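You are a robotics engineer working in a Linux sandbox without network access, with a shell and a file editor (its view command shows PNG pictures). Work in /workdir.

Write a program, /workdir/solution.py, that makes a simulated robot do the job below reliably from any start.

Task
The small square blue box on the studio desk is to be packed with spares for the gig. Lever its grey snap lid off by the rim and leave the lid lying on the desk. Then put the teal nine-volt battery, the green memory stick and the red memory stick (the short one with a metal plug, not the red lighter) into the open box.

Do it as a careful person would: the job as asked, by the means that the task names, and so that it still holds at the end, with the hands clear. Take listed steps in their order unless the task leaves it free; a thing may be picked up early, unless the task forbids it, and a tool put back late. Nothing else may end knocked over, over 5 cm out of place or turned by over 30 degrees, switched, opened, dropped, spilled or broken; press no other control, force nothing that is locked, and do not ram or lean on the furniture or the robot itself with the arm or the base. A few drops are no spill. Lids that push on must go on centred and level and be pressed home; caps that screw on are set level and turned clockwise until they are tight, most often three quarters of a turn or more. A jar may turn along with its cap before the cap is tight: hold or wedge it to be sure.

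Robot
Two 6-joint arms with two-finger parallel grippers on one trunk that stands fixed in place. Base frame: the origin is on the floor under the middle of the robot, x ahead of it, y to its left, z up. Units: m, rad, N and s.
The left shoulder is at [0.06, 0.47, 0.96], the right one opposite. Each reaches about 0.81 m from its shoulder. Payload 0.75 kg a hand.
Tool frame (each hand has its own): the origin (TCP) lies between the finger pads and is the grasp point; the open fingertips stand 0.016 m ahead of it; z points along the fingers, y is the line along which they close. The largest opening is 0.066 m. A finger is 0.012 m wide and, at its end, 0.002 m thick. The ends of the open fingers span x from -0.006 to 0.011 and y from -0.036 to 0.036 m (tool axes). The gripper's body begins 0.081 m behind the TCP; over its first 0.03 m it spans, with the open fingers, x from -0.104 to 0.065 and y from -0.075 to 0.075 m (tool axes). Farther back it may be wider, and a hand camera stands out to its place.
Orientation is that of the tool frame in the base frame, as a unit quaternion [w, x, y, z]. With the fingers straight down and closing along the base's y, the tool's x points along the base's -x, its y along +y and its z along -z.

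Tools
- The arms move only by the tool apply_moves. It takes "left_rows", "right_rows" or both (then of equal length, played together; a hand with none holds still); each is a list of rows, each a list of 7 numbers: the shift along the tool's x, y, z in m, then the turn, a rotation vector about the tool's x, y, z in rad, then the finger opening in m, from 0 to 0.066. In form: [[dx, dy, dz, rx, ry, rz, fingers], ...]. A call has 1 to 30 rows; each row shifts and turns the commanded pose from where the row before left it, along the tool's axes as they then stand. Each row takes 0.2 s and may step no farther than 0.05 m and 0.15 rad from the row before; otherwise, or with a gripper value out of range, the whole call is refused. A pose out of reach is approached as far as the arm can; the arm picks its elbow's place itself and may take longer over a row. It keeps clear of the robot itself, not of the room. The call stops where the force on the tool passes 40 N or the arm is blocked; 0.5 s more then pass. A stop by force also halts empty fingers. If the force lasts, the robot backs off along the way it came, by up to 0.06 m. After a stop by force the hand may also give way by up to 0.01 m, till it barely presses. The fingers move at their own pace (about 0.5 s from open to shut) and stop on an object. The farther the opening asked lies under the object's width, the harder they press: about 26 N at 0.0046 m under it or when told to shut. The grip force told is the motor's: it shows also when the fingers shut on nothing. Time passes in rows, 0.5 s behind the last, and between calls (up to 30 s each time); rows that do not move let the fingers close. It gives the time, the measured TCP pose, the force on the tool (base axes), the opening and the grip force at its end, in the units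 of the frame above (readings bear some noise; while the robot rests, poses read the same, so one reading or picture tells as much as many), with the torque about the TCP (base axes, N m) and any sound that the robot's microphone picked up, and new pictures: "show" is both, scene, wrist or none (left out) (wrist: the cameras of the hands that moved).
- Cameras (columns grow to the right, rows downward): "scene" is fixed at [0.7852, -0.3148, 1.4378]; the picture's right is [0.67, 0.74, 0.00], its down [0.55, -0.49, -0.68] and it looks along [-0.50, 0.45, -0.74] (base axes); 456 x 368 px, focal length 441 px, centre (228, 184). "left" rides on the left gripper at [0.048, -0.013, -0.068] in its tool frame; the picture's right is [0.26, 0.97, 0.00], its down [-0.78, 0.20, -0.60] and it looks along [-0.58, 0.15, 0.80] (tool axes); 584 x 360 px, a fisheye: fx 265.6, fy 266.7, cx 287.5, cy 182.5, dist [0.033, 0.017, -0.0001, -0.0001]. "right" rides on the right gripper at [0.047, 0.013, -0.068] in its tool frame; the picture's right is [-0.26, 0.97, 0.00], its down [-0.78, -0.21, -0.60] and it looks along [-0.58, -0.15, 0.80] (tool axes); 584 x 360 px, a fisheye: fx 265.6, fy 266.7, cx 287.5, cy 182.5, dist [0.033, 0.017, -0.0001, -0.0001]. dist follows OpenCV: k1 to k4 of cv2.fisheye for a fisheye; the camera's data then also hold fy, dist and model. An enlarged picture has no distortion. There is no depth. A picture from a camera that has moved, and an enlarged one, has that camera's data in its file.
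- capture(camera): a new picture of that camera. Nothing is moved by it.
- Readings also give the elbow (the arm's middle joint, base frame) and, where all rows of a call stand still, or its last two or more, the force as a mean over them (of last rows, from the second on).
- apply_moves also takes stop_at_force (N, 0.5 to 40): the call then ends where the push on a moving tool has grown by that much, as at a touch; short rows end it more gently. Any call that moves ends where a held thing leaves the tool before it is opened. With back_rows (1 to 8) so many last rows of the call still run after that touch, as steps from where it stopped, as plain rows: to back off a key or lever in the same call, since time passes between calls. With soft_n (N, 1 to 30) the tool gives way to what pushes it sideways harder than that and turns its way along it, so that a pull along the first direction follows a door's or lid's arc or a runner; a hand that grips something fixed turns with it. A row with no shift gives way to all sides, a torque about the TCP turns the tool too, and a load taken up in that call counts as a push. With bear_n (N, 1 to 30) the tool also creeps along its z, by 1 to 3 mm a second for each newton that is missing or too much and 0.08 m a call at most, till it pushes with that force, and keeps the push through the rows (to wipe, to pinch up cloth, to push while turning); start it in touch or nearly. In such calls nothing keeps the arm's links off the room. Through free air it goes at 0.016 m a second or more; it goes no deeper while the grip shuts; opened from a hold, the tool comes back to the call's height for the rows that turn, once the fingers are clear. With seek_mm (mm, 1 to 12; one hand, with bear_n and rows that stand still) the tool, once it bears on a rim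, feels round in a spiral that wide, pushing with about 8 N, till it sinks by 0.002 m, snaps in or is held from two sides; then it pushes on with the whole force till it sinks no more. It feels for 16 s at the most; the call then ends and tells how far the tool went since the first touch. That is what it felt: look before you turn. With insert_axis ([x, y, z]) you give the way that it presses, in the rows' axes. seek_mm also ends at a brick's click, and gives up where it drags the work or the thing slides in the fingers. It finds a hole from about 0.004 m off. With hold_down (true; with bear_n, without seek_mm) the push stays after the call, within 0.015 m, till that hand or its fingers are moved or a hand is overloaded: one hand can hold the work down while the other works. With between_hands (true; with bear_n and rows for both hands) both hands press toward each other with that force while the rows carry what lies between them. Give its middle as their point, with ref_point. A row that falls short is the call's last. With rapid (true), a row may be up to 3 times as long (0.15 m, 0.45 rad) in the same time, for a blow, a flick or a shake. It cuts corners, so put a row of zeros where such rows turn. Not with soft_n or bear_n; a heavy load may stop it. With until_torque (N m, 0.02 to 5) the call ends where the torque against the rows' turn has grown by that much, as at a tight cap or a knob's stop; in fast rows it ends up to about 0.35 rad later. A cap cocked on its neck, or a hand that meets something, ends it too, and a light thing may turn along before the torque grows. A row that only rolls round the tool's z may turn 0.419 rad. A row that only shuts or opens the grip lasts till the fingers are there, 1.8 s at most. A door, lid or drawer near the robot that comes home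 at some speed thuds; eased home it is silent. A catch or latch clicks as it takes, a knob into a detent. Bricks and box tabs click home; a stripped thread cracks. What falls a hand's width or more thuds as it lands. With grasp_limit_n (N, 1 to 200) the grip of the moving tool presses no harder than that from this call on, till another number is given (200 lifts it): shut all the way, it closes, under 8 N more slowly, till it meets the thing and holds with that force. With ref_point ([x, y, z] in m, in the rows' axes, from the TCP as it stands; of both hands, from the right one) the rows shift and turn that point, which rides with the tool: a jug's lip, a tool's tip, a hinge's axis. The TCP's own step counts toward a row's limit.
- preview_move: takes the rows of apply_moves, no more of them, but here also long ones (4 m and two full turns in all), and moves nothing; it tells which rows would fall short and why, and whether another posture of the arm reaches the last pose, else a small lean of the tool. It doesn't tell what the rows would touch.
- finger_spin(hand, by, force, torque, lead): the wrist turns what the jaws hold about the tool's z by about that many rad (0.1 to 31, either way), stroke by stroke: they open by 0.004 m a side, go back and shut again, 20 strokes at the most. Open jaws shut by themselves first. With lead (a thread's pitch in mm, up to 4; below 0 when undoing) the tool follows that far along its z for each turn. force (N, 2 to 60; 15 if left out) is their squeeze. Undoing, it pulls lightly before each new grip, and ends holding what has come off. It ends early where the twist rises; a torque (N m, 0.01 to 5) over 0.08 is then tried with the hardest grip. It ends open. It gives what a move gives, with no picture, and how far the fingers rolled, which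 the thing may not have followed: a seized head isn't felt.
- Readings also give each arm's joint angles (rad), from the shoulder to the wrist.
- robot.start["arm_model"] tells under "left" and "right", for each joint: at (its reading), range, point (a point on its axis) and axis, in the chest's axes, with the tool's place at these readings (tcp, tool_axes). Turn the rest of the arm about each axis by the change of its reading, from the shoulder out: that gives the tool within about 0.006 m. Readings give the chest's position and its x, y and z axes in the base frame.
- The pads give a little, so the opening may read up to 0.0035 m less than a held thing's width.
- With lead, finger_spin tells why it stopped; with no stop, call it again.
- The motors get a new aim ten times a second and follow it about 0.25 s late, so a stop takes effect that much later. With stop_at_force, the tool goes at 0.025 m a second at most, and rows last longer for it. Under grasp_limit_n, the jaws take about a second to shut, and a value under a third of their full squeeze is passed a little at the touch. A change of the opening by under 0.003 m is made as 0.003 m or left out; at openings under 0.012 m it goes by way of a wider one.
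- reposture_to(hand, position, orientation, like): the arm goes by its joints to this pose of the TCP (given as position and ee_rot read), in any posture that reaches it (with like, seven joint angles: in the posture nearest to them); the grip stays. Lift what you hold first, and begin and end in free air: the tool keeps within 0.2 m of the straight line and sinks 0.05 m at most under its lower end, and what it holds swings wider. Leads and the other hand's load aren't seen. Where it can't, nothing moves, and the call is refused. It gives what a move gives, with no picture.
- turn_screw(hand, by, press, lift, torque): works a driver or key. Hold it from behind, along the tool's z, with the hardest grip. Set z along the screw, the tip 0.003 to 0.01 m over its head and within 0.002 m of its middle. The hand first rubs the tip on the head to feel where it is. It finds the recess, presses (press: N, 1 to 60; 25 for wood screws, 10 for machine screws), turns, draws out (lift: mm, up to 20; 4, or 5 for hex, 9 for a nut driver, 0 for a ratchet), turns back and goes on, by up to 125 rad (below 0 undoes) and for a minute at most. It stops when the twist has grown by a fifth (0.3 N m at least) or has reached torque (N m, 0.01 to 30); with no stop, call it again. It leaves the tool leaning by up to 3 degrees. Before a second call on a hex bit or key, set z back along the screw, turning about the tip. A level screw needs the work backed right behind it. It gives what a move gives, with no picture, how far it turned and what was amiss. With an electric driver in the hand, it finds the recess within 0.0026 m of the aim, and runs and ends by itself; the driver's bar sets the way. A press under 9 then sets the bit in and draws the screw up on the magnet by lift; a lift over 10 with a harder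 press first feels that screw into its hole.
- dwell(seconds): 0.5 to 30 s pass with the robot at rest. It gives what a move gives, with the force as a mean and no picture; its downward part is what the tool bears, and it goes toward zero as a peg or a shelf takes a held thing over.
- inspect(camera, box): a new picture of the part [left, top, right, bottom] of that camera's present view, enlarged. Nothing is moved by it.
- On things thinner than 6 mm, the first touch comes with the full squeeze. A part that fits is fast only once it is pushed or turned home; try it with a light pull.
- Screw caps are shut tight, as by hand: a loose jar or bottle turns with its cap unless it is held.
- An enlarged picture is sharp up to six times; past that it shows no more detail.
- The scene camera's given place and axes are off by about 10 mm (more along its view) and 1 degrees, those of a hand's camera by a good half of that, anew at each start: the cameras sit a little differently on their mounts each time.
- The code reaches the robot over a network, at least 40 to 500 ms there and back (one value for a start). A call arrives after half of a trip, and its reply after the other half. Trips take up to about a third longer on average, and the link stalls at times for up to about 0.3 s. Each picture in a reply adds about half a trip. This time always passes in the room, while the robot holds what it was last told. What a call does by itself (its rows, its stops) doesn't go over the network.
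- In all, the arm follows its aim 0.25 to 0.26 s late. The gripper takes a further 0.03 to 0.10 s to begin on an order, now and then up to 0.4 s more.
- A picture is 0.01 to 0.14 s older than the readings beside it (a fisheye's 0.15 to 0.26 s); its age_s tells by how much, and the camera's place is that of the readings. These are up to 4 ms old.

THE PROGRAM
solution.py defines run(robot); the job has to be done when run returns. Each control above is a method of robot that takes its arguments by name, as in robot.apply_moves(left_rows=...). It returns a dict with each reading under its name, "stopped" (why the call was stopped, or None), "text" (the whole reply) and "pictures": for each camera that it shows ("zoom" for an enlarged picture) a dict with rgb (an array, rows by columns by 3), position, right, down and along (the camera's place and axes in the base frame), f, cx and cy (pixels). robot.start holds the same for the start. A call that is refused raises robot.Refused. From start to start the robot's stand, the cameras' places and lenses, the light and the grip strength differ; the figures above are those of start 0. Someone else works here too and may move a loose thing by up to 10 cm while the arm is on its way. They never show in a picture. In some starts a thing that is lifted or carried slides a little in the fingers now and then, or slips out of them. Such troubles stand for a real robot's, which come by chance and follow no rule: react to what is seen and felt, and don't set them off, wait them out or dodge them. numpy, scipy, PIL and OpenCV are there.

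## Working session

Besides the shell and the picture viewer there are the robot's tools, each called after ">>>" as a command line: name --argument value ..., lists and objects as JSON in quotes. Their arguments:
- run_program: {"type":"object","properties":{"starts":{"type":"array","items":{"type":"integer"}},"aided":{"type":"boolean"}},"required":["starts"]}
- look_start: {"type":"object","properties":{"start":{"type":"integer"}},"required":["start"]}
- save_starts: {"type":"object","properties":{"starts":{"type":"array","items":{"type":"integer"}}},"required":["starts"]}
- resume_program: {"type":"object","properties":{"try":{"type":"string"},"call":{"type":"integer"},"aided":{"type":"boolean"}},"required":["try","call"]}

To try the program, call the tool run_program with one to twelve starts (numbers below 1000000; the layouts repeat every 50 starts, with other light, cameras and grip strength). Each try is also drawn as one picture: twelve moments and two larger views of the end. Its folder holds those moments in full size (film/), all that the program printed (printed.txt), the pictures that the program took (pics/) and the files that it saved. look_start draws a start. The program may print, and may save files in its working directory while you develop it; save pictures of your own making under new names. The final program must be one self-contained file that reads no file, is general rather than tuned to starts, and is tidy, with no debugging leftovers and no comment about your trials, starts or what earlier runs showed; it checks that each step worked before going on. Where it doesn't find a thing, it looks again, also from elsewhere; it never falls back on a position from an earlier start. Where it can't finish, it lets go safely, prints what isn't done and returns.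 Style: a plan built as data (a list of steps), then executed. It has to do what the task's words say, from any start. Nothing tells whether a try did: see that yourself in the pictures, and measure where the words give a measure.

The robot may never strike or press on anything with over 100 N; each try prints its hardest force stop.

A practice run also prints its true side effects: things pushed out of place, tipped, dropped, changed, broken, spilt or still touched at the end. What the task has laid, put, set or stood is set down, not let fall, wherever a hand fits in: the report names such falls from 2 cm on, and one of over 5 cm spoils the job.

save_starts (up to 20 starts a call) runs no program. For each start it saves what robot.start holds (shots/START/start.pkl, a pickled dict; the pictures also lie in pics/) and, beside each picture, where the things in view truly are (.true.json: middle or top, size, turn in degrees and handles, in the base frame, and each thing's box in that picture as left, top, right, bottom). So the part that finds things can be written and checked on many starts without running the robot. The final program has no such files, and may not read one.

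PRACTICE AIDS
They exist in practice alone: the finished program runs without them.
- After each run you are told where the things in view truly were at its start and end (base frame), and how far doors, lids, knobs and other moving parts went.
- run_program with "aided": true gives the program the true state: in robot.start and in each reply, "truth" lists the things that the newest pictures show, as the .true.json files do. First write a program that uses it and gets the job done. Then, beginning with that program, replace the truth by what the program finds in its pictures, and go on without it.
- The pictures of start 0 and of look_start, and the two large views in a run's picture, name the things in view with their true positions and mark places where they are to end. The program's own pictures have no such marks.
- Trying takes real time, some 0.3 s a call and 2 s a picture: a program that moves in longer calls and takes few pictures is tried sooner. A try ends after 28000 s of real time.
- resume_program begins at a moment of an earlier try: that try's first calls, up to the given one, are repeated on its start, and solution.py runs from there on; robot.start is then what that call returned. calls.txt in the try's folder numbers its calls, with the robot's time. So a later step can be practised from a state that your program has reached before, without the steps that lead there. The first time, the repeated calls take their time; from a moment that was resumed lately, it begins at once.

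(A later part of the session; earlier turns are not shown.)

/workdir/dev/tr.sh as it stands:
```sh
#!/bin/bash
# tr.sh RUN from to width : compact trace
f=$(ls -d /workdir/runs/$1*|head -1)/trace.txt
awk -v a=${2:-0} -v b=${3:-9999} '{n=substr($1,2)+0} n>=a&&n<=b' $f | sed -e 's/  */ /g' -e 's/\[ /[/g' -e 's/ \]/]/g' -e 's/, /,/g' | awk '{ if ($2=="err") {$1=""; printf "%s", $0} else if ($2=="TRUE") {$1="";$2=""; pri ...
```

>>> resume_program --try "057_start28" --call 90 --aided true

```text
start 28: the program ran to its end; ended at 488 s after 118 calls; force stops 0; side effects: pick tub tipped; pick tub on the floor; pick tub lid on the floor; pick tub was pushed out of place; pick tub was dropped, not set down; picture: runs/059_start28/film.png
truly, at the start (base frame, m): ear plug box middle [0.44, 0.03, 0.771], turned -90.0 degrees; nine volt battery middle [0.48, -0.19, 0.792], turned -90.0 degrees; memory stick middle [0.426, -0.13, 0.787], turned -90.0 degrees; memory stick middle [0.516, -0.12, 0.787], turned -90.0 degrees; ear plug box lid middle [0.44, 0.03, 0.803], turned -90.0 degrees; white adapter lead middle [0.515, -0.023, 0.759]; usb plug middle [0.516, -0.03, 0.754], turned 80.0 degrees; video adapter middle [0.57, 0.065, 0.755], turned 76.0 degrees; laptop lid middle [0.476, -0.241, 0.78], turned to -0.0 degrees (shut 0.0, open 103.0); loose usb cable middle [0.61, 0.081, 0.755]; jack plug middle [0.572, -0.044, 0.754], turned 13.0 degrees; laptop middle [0.483, -0.241, 0.761], turned -86.0 degrees; usb plug middle [0.627, 0.215, 0.754], turned -62.0 degrees; usb plug middle [0.624, -0.069, 0.754], turned 38.0 degrees; loose audio cable middle [0.702, 0.058, 0.763]; loose usb cable middle [0.703, 0.031, 0.758]
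truly, at the end (base frame, m): nine volt battery middle [0.48, -0.19, 0.792], turned -90.0 degrees; memory stick middle [0.426, -0.13, 0.787], turned -90.0 degrees; memory stick middle [0.516, -0.12, 0.787], turned -90.0 degrees; laptop lid middle [0.476, -0.241, 0.78], turned to -0.0 degrees (shut 0.0, open 103.0); laptop middle [0.483, -0.241, 0.761], turned -86.0 degrees; kick fader middle [0.414, -0.548, 0.815], slid to -0.0 (shut 0.0, open 0.08); first f key middle [0.464, -0.574, 0.856], turned to -0.0 degrees (shut 0.0, open 4.0); snare fader middle [0.414, -0.583, 0.815], slid to -0.0 (shut 0.0, open 0.08); first g key middle [0.46, -0.598, 0.855], turned to -0.0 degrees (shut 0.0, open 4.0); hats fader middle [0.414, -0.617, 0.815], slid to -0.0 (shut 0.0, open 0.08); first a key middle [0.46, -0.62, 0.855], turned to -0.0 degrees (shut 0.0, open 4.0); first a sharp key middle [0.484, -0.631, 0.865], turned to -0.0 degrees (shut 0.0, open 6.0); first b key middle [0.465, -0.644, 0.856], turned to -0.0 degrees (shut 0.0, open 4.0); usb plug middle [0.627, 0.215, 0.754], turned -62.0 degrees; bass fader middle [0.414, -0.652, 0.815], slid to -0.0 (shut 0.0, open 0.08); white adapter lead middle [0.515, -0.023, 0.759]
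truly, parts that move: laptop lid turns from 0 (shut) to 103 (open) degrees: -0 at the start, -0 to -0 on the way, -0 at the end; kick fader slides from 0 (shut) to 80 (open) mm: -0 at the start, -0 to -0 on the way, -0 at the end; first f key turns from 0 (shut) to 4 (open) degrees: -0 at the start, -0 to -0 on the way, -0 at the end; snare fader slides from 0 (shut) to 80 (open) mm: -0 at the start, -0 to -0 on the way, -0 at the end; first g key turns from 0 (shut) to 4 (open) degrees: -0 at the start, -0 to -0 on the way, -0 at the end; hats fader slides from 0 (shut) to 80 (open) mm: -0 at the start, -0 to -0 on the way, -0 at the end; first a key turns from 0 (shut) to 4 (open) degrees: -0 at the start, -0 to -0 on the way, -0 at the end; first b key turns from 0 (shut) to 4 (open) degrees: -0 at the start, -0 to -0 on the way, -0 at the end
lever the lid off and lay it on the desk: left hand out of reach, approached as far as the arm can
lever the lid off and lay it on the desk: the lid is not lying on the desk
lever the lid off and lay it on the desk: the box is not where it was
lever the lid off and lay it on the desk: the box is nowhere in sight
lever the lid off and lay it on the desk: the box is nowhere in sight
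lever the lid off and lay it on the desk: the box is nowhere in sight
lever the lid off and lay it on the desk: the box is nowhere in sight
lever the lid off and lay it on the desk: the box is nowhere in sight
Not done: lever the lid off and lay it on the desk
```

```bash
cd /workdir && dev/tr.sh 059_start28 3 40 170 | grep -v -e STICK -e BATT | head -60
```

```text
[3] l 368,86,958 lag 3,-2,-15 w25.0 f0 F15 r 262,-303,1004 lag -1,-1,2 w24.7 f0 F14
[3] mount [-5.9 7.7 8.4] 0.89
[3] mount [10.8 1.7 -12.8] 0.94
[3] == survey
 v004_001 SHUT_BOX wide e0.33 c0.41 s0.79 at 287,-201,744 yaw-4 lean0 d 17,4,-6
 v004_002 OPEN_BOX wide e0.39 c0.37 s1.00 at 283,114,716 yaw16 lean7 d -1,18,-34
[5] l 302,298,986 lag 5,-4,-6 w25.0 f0 F15 err 2,-2,-4
[6] r 344,-2,938 lag -3,-4,3 w59.8 f0 F25 err -3,-2,-1
 v006_003 SHUT_BOX wide e0.56 c0.77 s0.94 at 451,34,746 yaw-3 lean3 d -1,-6,-4
 v006_004 OPEN_BOX wide e0.41 c0.93 s1.00 at 447,34,745 yaw-3 lean1 d -5,1,-5
[7] r 296,-301,988 lag -1,1,-1 w59.8 f0 F14 err -4,-1,0
[8] l 378,72,951 lag 0,2,0 w59.9 f0 F18 err -0,1,-2
 v008_009 SHUT_BOX near e0.46 c0.72 s1.00 at 451,52,748 yaw-0 lean5 d 4,11,4
 v008_010 SHUT_BOX wide e0.43 c0.74 s1.00 at 448,54,755 yaw-1 lean4 d -53,14,7
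 v008_011 OPEN_BOX wide e0.74 c0.91 s1.00 at 452,48,746 yaw-0 lean1 d 0,1,-2
 v009_012 OPEN_BOX near e0.46 c0.12 s1.00 at 483,47,743 yaw1 lean10 d 27,-0,-5
 v009_013 SHUT_BOX wide e0.52 c0.48 s1.00 at 480,75,785 yaw-10 lean8 d 147,231,37
 v009_014 OPEN_BOX wide e0.30 c0.32 s1.00 at 322,104,792 yaw-9 lean1 d 17,-69,44
[9] == lid_lies_on_desk
[9] == survey
[10] l 388,75,950 lag -1,-1,-0 w59.9 f0 F22 err 1,-3,-2
 v010_016 OPEN_BOX near e0.76 c0.91 s1.00 at 456,45,748 yaw-1 lean1 d 0,-3,0
 v011_017 OPEN_BOX near e0.55 c0.17 s1.00 at 498,80,711 yaw5 lean14 d 41,33,-37
 v011_018 SHUT_BOX wide e0.53 c0.51 s1.00 at 479,73,787 yaw80 lean8 d 146,236,39
 v011_019 OPEN_BOX wide e0.33 c0.35 s1.00 at 322,136,763 yaw-10 lean3 d 17,-37,15
 v012_021 LID wide e0.52 c0.93 s1.00 at 696,83,767 yaw-52 lean5 d 230,-20,-1
[12] == sweep_lid_clear
[13] STOP left hand out of reach,approached as far as the arm can
[13] l 455,-0,858 lag 0,0,0 w2.5 f0 F14
[13] == recover
[14] l 439,18,879 lag -0,3,-24 w2.5 f0 F38 err -0,0,-3
[14] == survey
[15] l 388,79,950 lag 1,1,-19 w60.5 f0 F24 err -1,3,-2
 v015_022 OPEN_BOX near e0.72 c0.89 s1.00 at 458,49,747 yaw-1 lean0 d 0,3,-1
 v016_023 OPEN_BOX near e0.48 c0.13 s1.00 at 481,44,747 yaw1 lean7 d 24,-7,-0
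 v016_024 SHUT_BOX wide e0.42 c0.52 s1.00 at 479,86,776 yaw-9 lean4 d 146,249,29
 v016_025 OPEN_BOX wide e0.31 c0.37 s1.00 at 323,138,762 yaw-11 lean0 d 18,-35,14
[16] == lid_lies_on_desk
[16] == survey
[17] l 387,84,948 lag -2,-1,-18 w60.5 f0 F25 err -2,3,-4
 v017_027 OPEN_BOX near e0.65 c0.88 s1.00 at 457,51,747 yaw-1 lean0 d -0,-0,-0
 v018_028 OPEN_BOX near e0.49 c0.13 s1.00 at 482,46,745 yaw3 lean6 d 24,-5,-1
 v018_029 SHUT_BOX wide e0.48 c0.51 s1.00 at 474,65,793 yaw-9 lean6 d 141,228,46
 v018_030 OPEN_BOX wide e0.42 c0.33 s1.00 at 355,99,747 yaw0 lean2 d 50,-74,-1
 v019_032 LID wide e0.47 c0.99 s1.00 at 498,113,709 yaw-18 lean2 d 46,-4,-58
[19] == sweep_lid_clear
[20] l 457,3,851 lag -1,1,-0 w1.3 f0 F31 err 0,2,-2
[21] l 453,6,802 lag 2,1,-1 w1.3 f0 F35 err -3,5,-11
  T  box [465,150,771] y-95 t0 | lid [496,190,781] y-131 t37
[22] l 458,113,808 lag -4,1,-20 w1.3 f0 F25 err -1,0,-5
  T  box [466,171,771] y-97 t0 | lid [502,207,781] y-135 t37
[23] l 458,125,783 lag 1,-3,3 w1.3 f0 F5 err -1,2,-4
  T  box [465,175,771] y-98 t0 | lid [502,210,781] y-137 t37
[24] l 458,121,847 lag -4,6,-24 w1.3 f0 F9 err -1,4,-5
[24] == lid_lies_on_desk
[24] == survey
[25] l 457,122,866 lag -3,5,-24 w1.3 f0 F9 err -1,0,-1
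[26] l 388,82,952 lag -0,3,-21 w60.3 f0 F9 err -1,1,1
 v026_033 OPEN_BOX near e0.18 c0.00 s1.00 at 491,45,743 yaw11 lean1 d 34,-6,-4
```

```bash
cd /workdir && ls && cat build.sh && sed -n 1,420p src/b_robot.py
```

```text
__pycache__
build.sh
dev
pics
runs
shots
solution.py
src
start0
viz
#!/bin/bash
cd /workdir; cat src/a_vision.py src/b_robot.py > solution.py; [ "$1" = clean ] || cat dev/hook.py >> solution.py
[ "$1" = lid ] && echo 'PLAN=PLAN[:2]+PLAN[-1:]' >> solution.py
python3 -m py_compile solution.py && wc -l solution.py


# ---------------------------------------------------------------- bare places on the desk

DESK_CELL = 0.003
DESK_PATCH = grid(*[np.arange(-0.24, 0.2401, DESK_CELL)] * 2, [0.0])[:, :, 0]


def bare_desk(sights):
    """A map around the box, from (view, box pose) pairs: 1 where the desk is bare, 0.5 where unseen."""
    radius = np.linalg.norm(DESK_PATCH, axis=-1)
    ring = (radius > 0.055) & (radius < 0.085)
    bare = np.full(radius.shape, -1.0)
    for view, box in sights:
        view.hide(box.shape.solids(box.pose, 0.004))
        pixels = view.pixels_of(box.pose[:3, 3] + DESK_PATCH)
        seen = view.sample(view.clear, pixels) > 0.99
        if (seen & ring).sum() < 100:
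            continue
        a, b, light = (view.sample(channel, pixels) for channel in view.hue)
        like_desk = seen
        for channel, tolerance in ((a, 0.35), (b, 0.15), (np.log(light + 8), 0.85)):
            like_desk = like_desk & (abs(channel - np.median(channel[seen & ring])) < tolerance)
        slope = np.linalg.norm(np.gradient(view.sample(view.tone, pixels), axis=(0, 1)), axis=(0, 3))
        smooth = like_desk & (slope < 0.6)
        _, regions = cv2.connectedComponents(smooth.astype(np.uint8), connectivity=4)
        joined = smooth & np.isin(regions, regions[ring])
        bare = np.where(seen, np.maximum(bare, joined), bare)
    return np.where(radius < 0.05, 0, np.where(bare < 0, 0.5, bare))


def bare_spots(bare, radius, wanted):
    """Offsets from the box, ordered by how bare the desk is around them and how near they are to `wanted`."""
    cells = int(radius / DESK_CELL)
    disc = cv2.getStructuringElement(cv2.MORPH_ELLIPSE, (2 * cells + 1,) * 2).astype(float)
    share = cv2.filter2D(bare, -1, disc / disc.sum(), borderType=cv2.BORDER_CONSTANT)
    cost = (1 - share + 3 * np.linalg.norm(DESK_PATCH - wanted, axis=-1))[::2, ::2].ravel()
    good = share[::2, ::2].ravel() > 0.6
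    return DESK_PATCH[::2, ::2].reshape(-1, 3)[good][np.argsort(cost[good])]


# ---------------------------------------------------------------- the arms

FULL_OPENING = 0.066
SPARE_REACH = 0.042  # nearer to full stretch, the joints' friction reads as a large force
SPARE_LEAD = np.array([3, 6, 0, 6, 12, 12, 12]) / 1000


def aimed(azimuth, pitch, roll=0):
    """Fingers toward the azimuth and `pitch` degrees below the horizon. At roll 0 the jaws close level."""
    return yawed(azimuth) @ turn([0, np.radians(pitch - 90), 0]) @ np.diag([-1.0, 1, -1]) @ yawed(roll)


def tips_at(rotation, place):
    return pose(rotation, place - rotation @ TIP)


def backed_off(tool, distance):
    return shifted(tool, -distance * tool[:3, 2])


class Arm:
    """What is known of one arm. Poses are in the base frame as this arm's own camera sees it."""

    def __init__(self, name, start):
        model = start["arm_model"][name]
        self.name, self.side = name, 1 if name == "left" else -1
        self.chain = np.vstack([model["point"], model["tcp"]]) + start["chest position"]
        self.axes, self.chain_angles = np.array(model["axis"]), np.array(model["at"])
        self.shoulder, elbow, wrist, tcp = self.chain[[1, 3, 5, 7]]
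        self.span = np.linalg.norm(elbow - self.shoulder) + np.linalg.norm(wrist - elbow)
        self.hand_length = np.linalg.norm(tcp - wrist)
        self.read(start)
        self.command, self.opening = self.reading, float(np.clip(self.width, 0, FULL_OPENING))
        self.mount = inverse(self.reading) @ View(start["pictures"][name]).pose
        self.level = np.eye(3)
        self.load = None

    def read(self, reply):
        w, x, y, z = reply[self.name + "_ee_rot"]
        self.reading = pose(Rotation.from_quat([x, y, z, w]).as_matrix(), reply[self.name + "_position"])
        self.angles = np.array(reply[self.name + "_joint angles"])
        self.width, self.squeeze = reply[self.name + "_gripper_width"], reply[self.name + "_finger_force"]

    @property
    def tool(self):
        return pose(self.level @ self.reading[:3, :3], self.reading[:3, 3])

    def jacobian(self, angles):
        chain, axes = self.chain.copy(), self.axes.copy()
        for j, angle in enumerate(angles - self.chain_angles):
            rotation = turn(axes[j] * angle)
            chain[j:], axes[j:] = chain[j] + (chain[j:] - chain[j]) @ rotation.T, axes[j:] @ rotation.T
        return np.hstack([np.cross(axes, chain[-1] - chain[:-1]), axes]).T

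    def command_for(self, goal):
        """The command that brings the tool to the goal, though each joint trails it by its friction and sag."""
        goal, angles = pose(self.level.T @ goal[:3, :3], goal[:3, 3]), self.angles
        lead = np.linalg.pinv(self.jacobian(angles), 0.01) @ twist(self.reading, self.command)
        for _ in range(10):
            jacobian = self.jacobian(angles)
            way = np.linalg.pinv(jacobian, 0.01) @ twist(self.reading, goal)
            angles = angles + way / 10
        reach = np.linalg.norm(backed_off(goal, self.hand_length)[:2, 3] - self.shoulder[:2])
        onward = np.array([2.5, 21 - 25 * reach, 0, 7, 0, 0, 0]) / 1000
        back = np.array([-2.0, 19 - 100 * reach, 0, -7, 0, 0, 0]) / 1000
        lead = np.clip(lead, back - SPARE_LEAD, onward + SPARE_LEAD)
        lead = np.where((way > 0.001) & (onward > 0), np.maximum(lead, onward), lead)
        lead = np.where((way < -0.001) & (back < 0), np.minimum(lead, back), lead)
        return nudged(goal, jacobian @ lead)

    def bearing(self, place):
        return np.degrees(np.arctan2(*(place - self.shoulder)[1::-1]))

    def reaches(self, tool, spare=SPARE_REACH):
        return np.linalg.norm(backed_off(tool, self.hand_length)[:3, 3] - self.shoulder) < self.span - spare

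    def steepest(self, place, azimuth):
        """The steepest pitch at which the fingertips reach the place and a little above it, or 0."""
        if abs(wrapped(azimuth - self.bearing(place))) > 100:
            return 0
        pitches = np.arange(42, 91, 2)
        fingers = np.exp(1j * np.radians(azimuth)) * np.cos(np.radians(pitches))
        fingers = np.c_[fingers.real, fingers.imag, -np.sin(np.radians(pitches))]
        wrists = place + 0.05 * UP - (self.hand_length + TIP_Z) * fingers
        return int(pitches[np.linalg.norm(wrists - self.shoulder, axis=1) < self.span - SPARE_REACH].max(initial=0))

    def view(self, picture):
        view = View(picture)
        view.pose = self.tool @ self.mount
        view.hide([moved_solid(self.tool, solid) for solid in finger_solids(max(self.width, 0))])
        return view

    def level_by(self, upright_thing):
        """Corrects the hand's tilt from a thing that stands upright, and gives that thing's corrected pose."""
        tilt = turn(np.cross(upright_thing[:3, 2], UP))
        in_tool = inverse(self.tool) @ upright_thing
        self.level = tilt @ self.level
        return self.tool @ in_tool

    @property
    def is_borne(self):
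        """Whether something keeps the tool from sinking."""
        return (self.reading - self.command)[2, 3] > 0.008

    @property
    def holds_something(self):
        return self.squeeze > 3 and self.width > 0.003

    def holds(self, width):
        return self.holds_something and abs(self.width - width) < 0.006


# ---------------------------------------------------------------- planning grips and placings

Thing = namedtuple("Thing", "name shapes")
Grip = namedtuple("Grip", "angle pitch")
Load = namedtuple("Load", "shape in_tool width pitch taken_at")
Relay = namedtuple("Relay", "merit arm grip place rotation")

INNER_HALF, RIM, BOX_FLOOR = 0.033, 0.042, 0.004
LEAST_PACKING_PITCH = 64


def crosswise(grip):
    """Whether the jaws close on the item's ends rather than on its long sides."""
    return abs(wrapped(grip.angle, 180)) > 45


def grip_width(item, grip):
    return item.shape.size[0 if crosswise(grip) else 1]


def grip_pose(item, grip):
    """The tool's pose for the grip, with the lowest corner of the fingertips just over the item's underside."""
    rotation = aimed(heading(item.pose) + grip.angle, grip.pitch)
    height = max(item.shape.size[2] - 0.012, 0.002) + abs(rotation[2, 0]) * (TIP_FRONT - TIP[0])
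    return tips_at(rotation, item.pose[:3, 3] + height * UP)


def finger_backs(opening):
    """Points on the outer edges of the fingers' ends."""
    depth = np.arange(0, 0.05, 0.002)[:, None]
    return np.vstack([[x, side * (opening / 2 + 0.0005), TIP_Z] + depth * [flare, side * FLARE_OUT, -1]
                      for side in (-1, 1) for x, flare in ((TIP_FRONT, FLARE_FRONT), (TIP_BACK, -FLARE_BACK))])


def crowded(item, grip, obstacles):
    """Whether the open fingers would meet one of the obstacles."""
    points = carry(grip_pose(item, grip), finger_backs(grip_width(item, grip) + 0.012))
    return any(((points @ normals.T) < offsets).all(1).any() for normals, offsets in obstacles)


def best_grip(arm, item, obstacles, sides):
    """The grip that best combines steep fingers with jaws square to the item's long sides, or None."""
    def merit(grip):
        return (min(grip.pitch, 56) + 0.1 * grip.pitch - 0.6 * abs(wrapped(grip.angle, 90))
                - 10 * crosswise(grip) - 30 * crowded(item, grip, obstacles))

    options = [Grip(side + skew, arm.steepest(item.pose[:3, 3], heading(item.pose) + side + skew))
               for side in sides for skew in range(-24, 25, 6)]
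    return max((grip for grip in options if grip.pitch), key=merit, default=None)


def packing_grip(arm, item, box):
    """A grip with which the arm can both take the item and lower it level into the box, or None."""
    at_box = arm.steepest(box.pose[:3, 3], arm.bearing(box.pose[:3, 3])) - 2
    options = [Grip(side, min(arm.steepest(item.pose[:3, 3], heading(item.pose) + side), at_box)) for side in (0, 180)]
    best = max(options, key=lambda grip: grip.pitch)
    return best if best.pitch >= LEAST_PACKING_PITCH else None


def relays(arm, grip, item, packer, box, bare):
    """The ways in which the arm can move the item to a bare spot from which the packer can pack it."""
    offsets = bare_spots(bare, 0.04, [-0.075, -0.05 * packer.side, 0])
    for rank, offset in enumerate(offsets[abs(offsets @ box.pose[:3, :3]).max(1) > 0.076][:150]):
        place = box.pose[:3, 3] + offset
        for azimuth in range(-150, 151, 10):
            pitch = min(arm.steepest(place, azimuth), grip.pitch + 8)
            there = item._replace(pose=pose(yawed(azimuth - 90 * round(grip.angle / 90)), place))
            onward = pitch >= 50 and packing_grip(packer, there, box)
            if onward:
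                merit = min(pitch, 64) + 0.5 * min(onward.pitch, 80) - 0.3 * rank - 0.3 * abs(wrapped(grip.angle, 90))
                yield Relay(merit, arm, grip._replace(pitch=min(grip.pitch, pitch)), place, aimed(azimuth, pitch))


def resting(load, rotation, place):
    """The tool's pose that has the load's middle over the place, and its lowest corner at that height."""
    held = pose(rotation) @ load.in_tool
    return pose(rotation, place - np.r_[carry(held, load.shape.middle)[:2], carry(held, load.shape.corners)[:, 2].min()])


def near_walls(box, eye):
    """Those walls of the open box that stand between the eye and its inside."""
    sides = [box @ pose(yawed(yaw)) for yaw in range(0, 360, 90)]
    wall = cuboid([INNER_HALF - 0.001, -0.06, -0.01], [0.06, 0.06, RIM])
    return [moved_solid(side, wall) for side in sides if carry(inverse(side), eye)[0] > INNER_HALF]


def packing_pose(arm, load, box, bed):
    """The tool's pose in the box's frame that sets the load on the bed with the most room to the walls."""
    fingers, options = finger_backs(load.width + 0.005), []
    for azimuth in range(-180, 180, 10):
        swing = abs(wrapped(heading(box) + azimuth - arm.bearing(box[:3, 3])))
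        for gap, slant in product(np.arange(0.002, 0.015, 0.003), (0, 4, 8)) if swing < 95 else ():
            tool = resting(load, aimed(azimuth, load.pitch - slant), (bed + gap) * UP)
            body, tips = carry(tool @ load.in_tool, load.shape.corners), carry(tool, fingers)
            points = np.vstack([body + 0.003, body - 0.003, tips[tips[:, 2] < RIM + 0.002]])[:, :2]
            room = INNER_HALF - np.ptp(points, axis=0).max() / 2
            tool = shifted(tool, -np.r_[points.max(0) + points.min(0), 0] / 2)
            if arm.reaches(shifted(box @ tool, 0.05 * UP), SPARE_REACH - 0.004):
                options.append((min(room, 0.006) - 0.25 * gap - 4e-4 * slant - 1e-5 * swing, tool))
    if not options:
        raise Setback("the box is out of reach")
    return max(options, key=lambda option: option[0])[1]


# ---------------------------------------------------------------- planning the levering

# Ways of the left and the right lower fingertip, as (out from the box's middle, over the desk) in mm.
TO_THE_RIMS = np.array([[(85, 110), (75, 120)], [(65, 65), (60, 82)], [(48, 43), (45, 60)],
                        [(38.5, 36.5), (39.5, 47.5)]]) / 1000
OFF_THE_LIP = np.array([[(44, 51), (37, 52)], [(32, 51), (32, 52)], [(32, 72), (32, 76)], [(49, 72), (15, 74)],
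                        [(50, 53), (16, 56)], [(66, 34), (19, 56)], [(47, 33), (19, 56)], [(37, 37), (19, 56)]]) / 1000
# The way of the shut left fingertips that push a lid which hangs or leans on the box clear of it.
OVER_THE_BOX = np.array([(-50, 90), (-50, 50), (62, 50), (72, 25), (66, 90)]) / 1000
LEAST_BITE, PINCHED_RIM = 0.012, 0.018
HARDEST_BEARING = 0.04  # how far the two commands together may lie inside the box


def squared(box):
    """The box's pose, turned by quarter turns to lie as nearly along the base's axes as it can."""
    return pose(yawed(wrapped(heading(box), 90)), box[:3, 3])


class Lever:
    """A hand that comes at the box from its own side, one finger over the other, swung by `swing` toward the robot."""

    def __init__(self, arm, box, opening, pitch, swing=0):
        self.arm, self.box, self.opening, self.pitch = arm, box, opening, pitch
        self.rotation = aimed(-arm.side * (90 - swing), pitch, -90 * arm.side)

    @property
    def frame(self):
        return squared(self.box.pose)

    @property
    def axes(self):
        """Along the rim, out from the box and up."""
        return self.frame[:3, :3] * [1, self.arm.side, 1]

    def at(self, out, height, opening=None):
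        """The tool's pose that has the lower fingertip so far out from the box's middle and so high."""
        to_upper = self.rotation[:, 1] * np.sign(self.rotation[2, 1]) * (opening or self.opening) / 2
        return self.frame @ tips_at(self.rotation, [0, out * self.arm.side, height] + to_upper)

    @property
    def tip(self):
        return (self.arm.tool - self.at(0, 0))[:3, 3] @ self.axes

    @property
    def lead(self):
        return (self.arm.command - self.arm.reading)[:3, 3] @ self.axes

    def reaches(self, spare):
        return self.arm.reaches(self.at(0.03, 0.05), spare)

    def advanced(self, inward, lift):
        """The command moved on. A push also deflects the arm along the rim, which is made up for."""
        along = -0.5 * inward - np.clip(0.3 * self.tip[0], -0.001, 0.001)
        return shifted(self.arm.command, self.axes @ [along, -inward, lift])


def levers(left, right, box):
    """The wedge that goes under the near rim, and the pusher that bears on the far one as squarely as it can."""
    wedge = Lever(left, box, 0.045, 32)
    pushers = [Lever(right, box, 0.018, 40, swing) for swing in range(0, 56, 5)]
    pushers = [p for p in pushers[:8] if p.reaches(0.075)] + [p for p in pushers[7:] if p.reaches(0.03)]
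    if not pushers or not wedge.reaches(0.02):
        raise Setback("the box is out of reach")
    return wedge, pushers[0]


def overhang(wedge, pusher):
    """How far the lid stands out over the wedge's tip."""
    return LID.size[1] - 0.001 - wedge.tip[1] - pusher.tip[1]


# ---------------------------------------------------------------- the job

class Setback(Exception):
    """A step did not work out; it may be tried again."""


BOX = Thing("box", (SHUT_BOX, OPEN_BOX))
BOX_LID = Thing("lid", (LID,))
NINE_VOLT = Thing("battery", (BATTERY, BATTERY_ON_EDGE))
GREEN = Thing("green memory stick", (GREEN_STICK,))
RED = Thing("red memory stick", (RED_STICK,))

USUAL_DESK_HEIGHT = 0.75
NEAR, IN_HAND = Spread(0.007, 0.007, 0.04, 0.08), Spread(0.003, 0.003, 0.12, 0.04)
IN_BOX = Spread(0.008, 0.006, 0.15, 0.3)

class Job:
    def __init__(self, robot):
        self.robot = robot
        self.left, self.right = self.arms = Arm("left", robot.start), Arm("right", robot.start)
        self.known, self.ruled_out = {}, set()
        self.desk = USUAL_DESK_HEIGHT
        self.bed = BOX_FLOOR
        self.sprung = False
        self.searches, self.failed_grips = Counter(), Counter()
        self.to_pack, self.handled = [NINE_VOLT, GREEN, RED], set()

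    # ---- moving

    def drive(self, commands, openings=None, step=0.04, rest=0, pictures=False):
        """Moves the hands in straight lines to the commanded poses; gives the robot's last reply."""
        for arm, opening in (openings or {}).items():
            arm.opening = opening
        for _ in range(8):
            turns = {arm: Rotation.from_matrix(arm.command[:3, :3].T @ goal[:3, :3]).as_rotvec()
                     for arm, goal in commands.items()}
            count = int(max(max(apart(arm.command, goal) / step, np.linalg.norm(turns[arm]) / 0.12)
                            for arm, goal in commands.items())) + 1
            now, rows = min(count, 30 - rest), {}
            for arm, goal in commands.items():
                shift, own = (goal[:3, 3] - arm.command[:3, 3]) / count, []
                for _ in range(now):
                    own.append([*(shift @ arm.command[:3, :3]), *(turns[arm] / count), arm.opening])
                    arm.command = pose(arm.command[:3, :3] @ turn(turns[arm] / count), arm.command[:3, 3] + shift)
                rows[arm.name + "_rows"] = np.array(own + [[0] * 6 + [arm.opening]] * rest).tolist()
            reply = self.robot.apply_moves(**rows, show="wrist" if pictures and now == count else "none")
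            for arm in self.arms:
                arm.read(reply)
            heard = reply.get("heard") or ""
            self.sprung = (self.sprung or "pop" in heard) and "snap" not in heard
            stop = reply["stopped"] or next((key for key in reply if "out of reach" in key), None)
            if stop:
                for arm in self.arms if reply["stopped"] else commands:
                    arm.command = arm.reading
                if "left the tool" not in stop or any(arm.load for arm in commands):
                    raise Setback(stop)
            elif now == count:
                return reply
        raise Setback("the way is too long")

    def go(self, goals, openings=None, step=0.04, within=None, pictures=False):
        """Brings the tools to the goals, correcting from the readings till they are `within` that distance."""
        sinking = [arm for arm, goal in goals.items() if (arm.tool - goal)[2, 3] > max(0.012, 0.45 * apart(arm.tool, goal))]
        for _ in range(3 if within else 1):
            reply = self.drive({arm: arm.command_for(goal) for arm, goal in goals.items()}, openings, step,
                               rest=1, pictures=pictures and not within)
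            if not within or all(apart(arm.tool, goal) < within or arm.is_borne for arm, goal in goals.items()):
                break
        if pictures and not within:
            # A free descent shows how far the command truly is from where it was reckoned to be.
            for arm in sinking:
                arm.command = shifted(arm.command, np.clip((arm.tool - goals[arm])[:3, 3], -0.004, 0.004))
        return self.look(*goals, reply=reply) if pictures else None

    def set_jaws(self, arm, opening):
        self.drive({arm: arm.command}, {arm: opening}, rest=2)

    def rise(self, arm, height=0.11, step=0.025):
        """Lifts the tool straight up till it is at least that high over the desk."""
        for _ in range(3):
            missing = self.desk + height - arm.tool[2, 3]
            if missing < 0.007:
                break
            goal = shifted(arm.tool, missing * UP)
            while not arm.reaches(goal, 0.02):
                goal = shifted(goal, 0.003 * unit(arm.shoulder - goal[:3, 3]))
            self.go({arm: goal}, step=step)

    def touch_down(self, arm, goal):
        """Lowers the tool to the goal, and on till what it holds comes to rest."""
        for deeper in (0, 0.006, 0.012, 0.018):
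            aim = shifted(goal, -deeper * UP)
```

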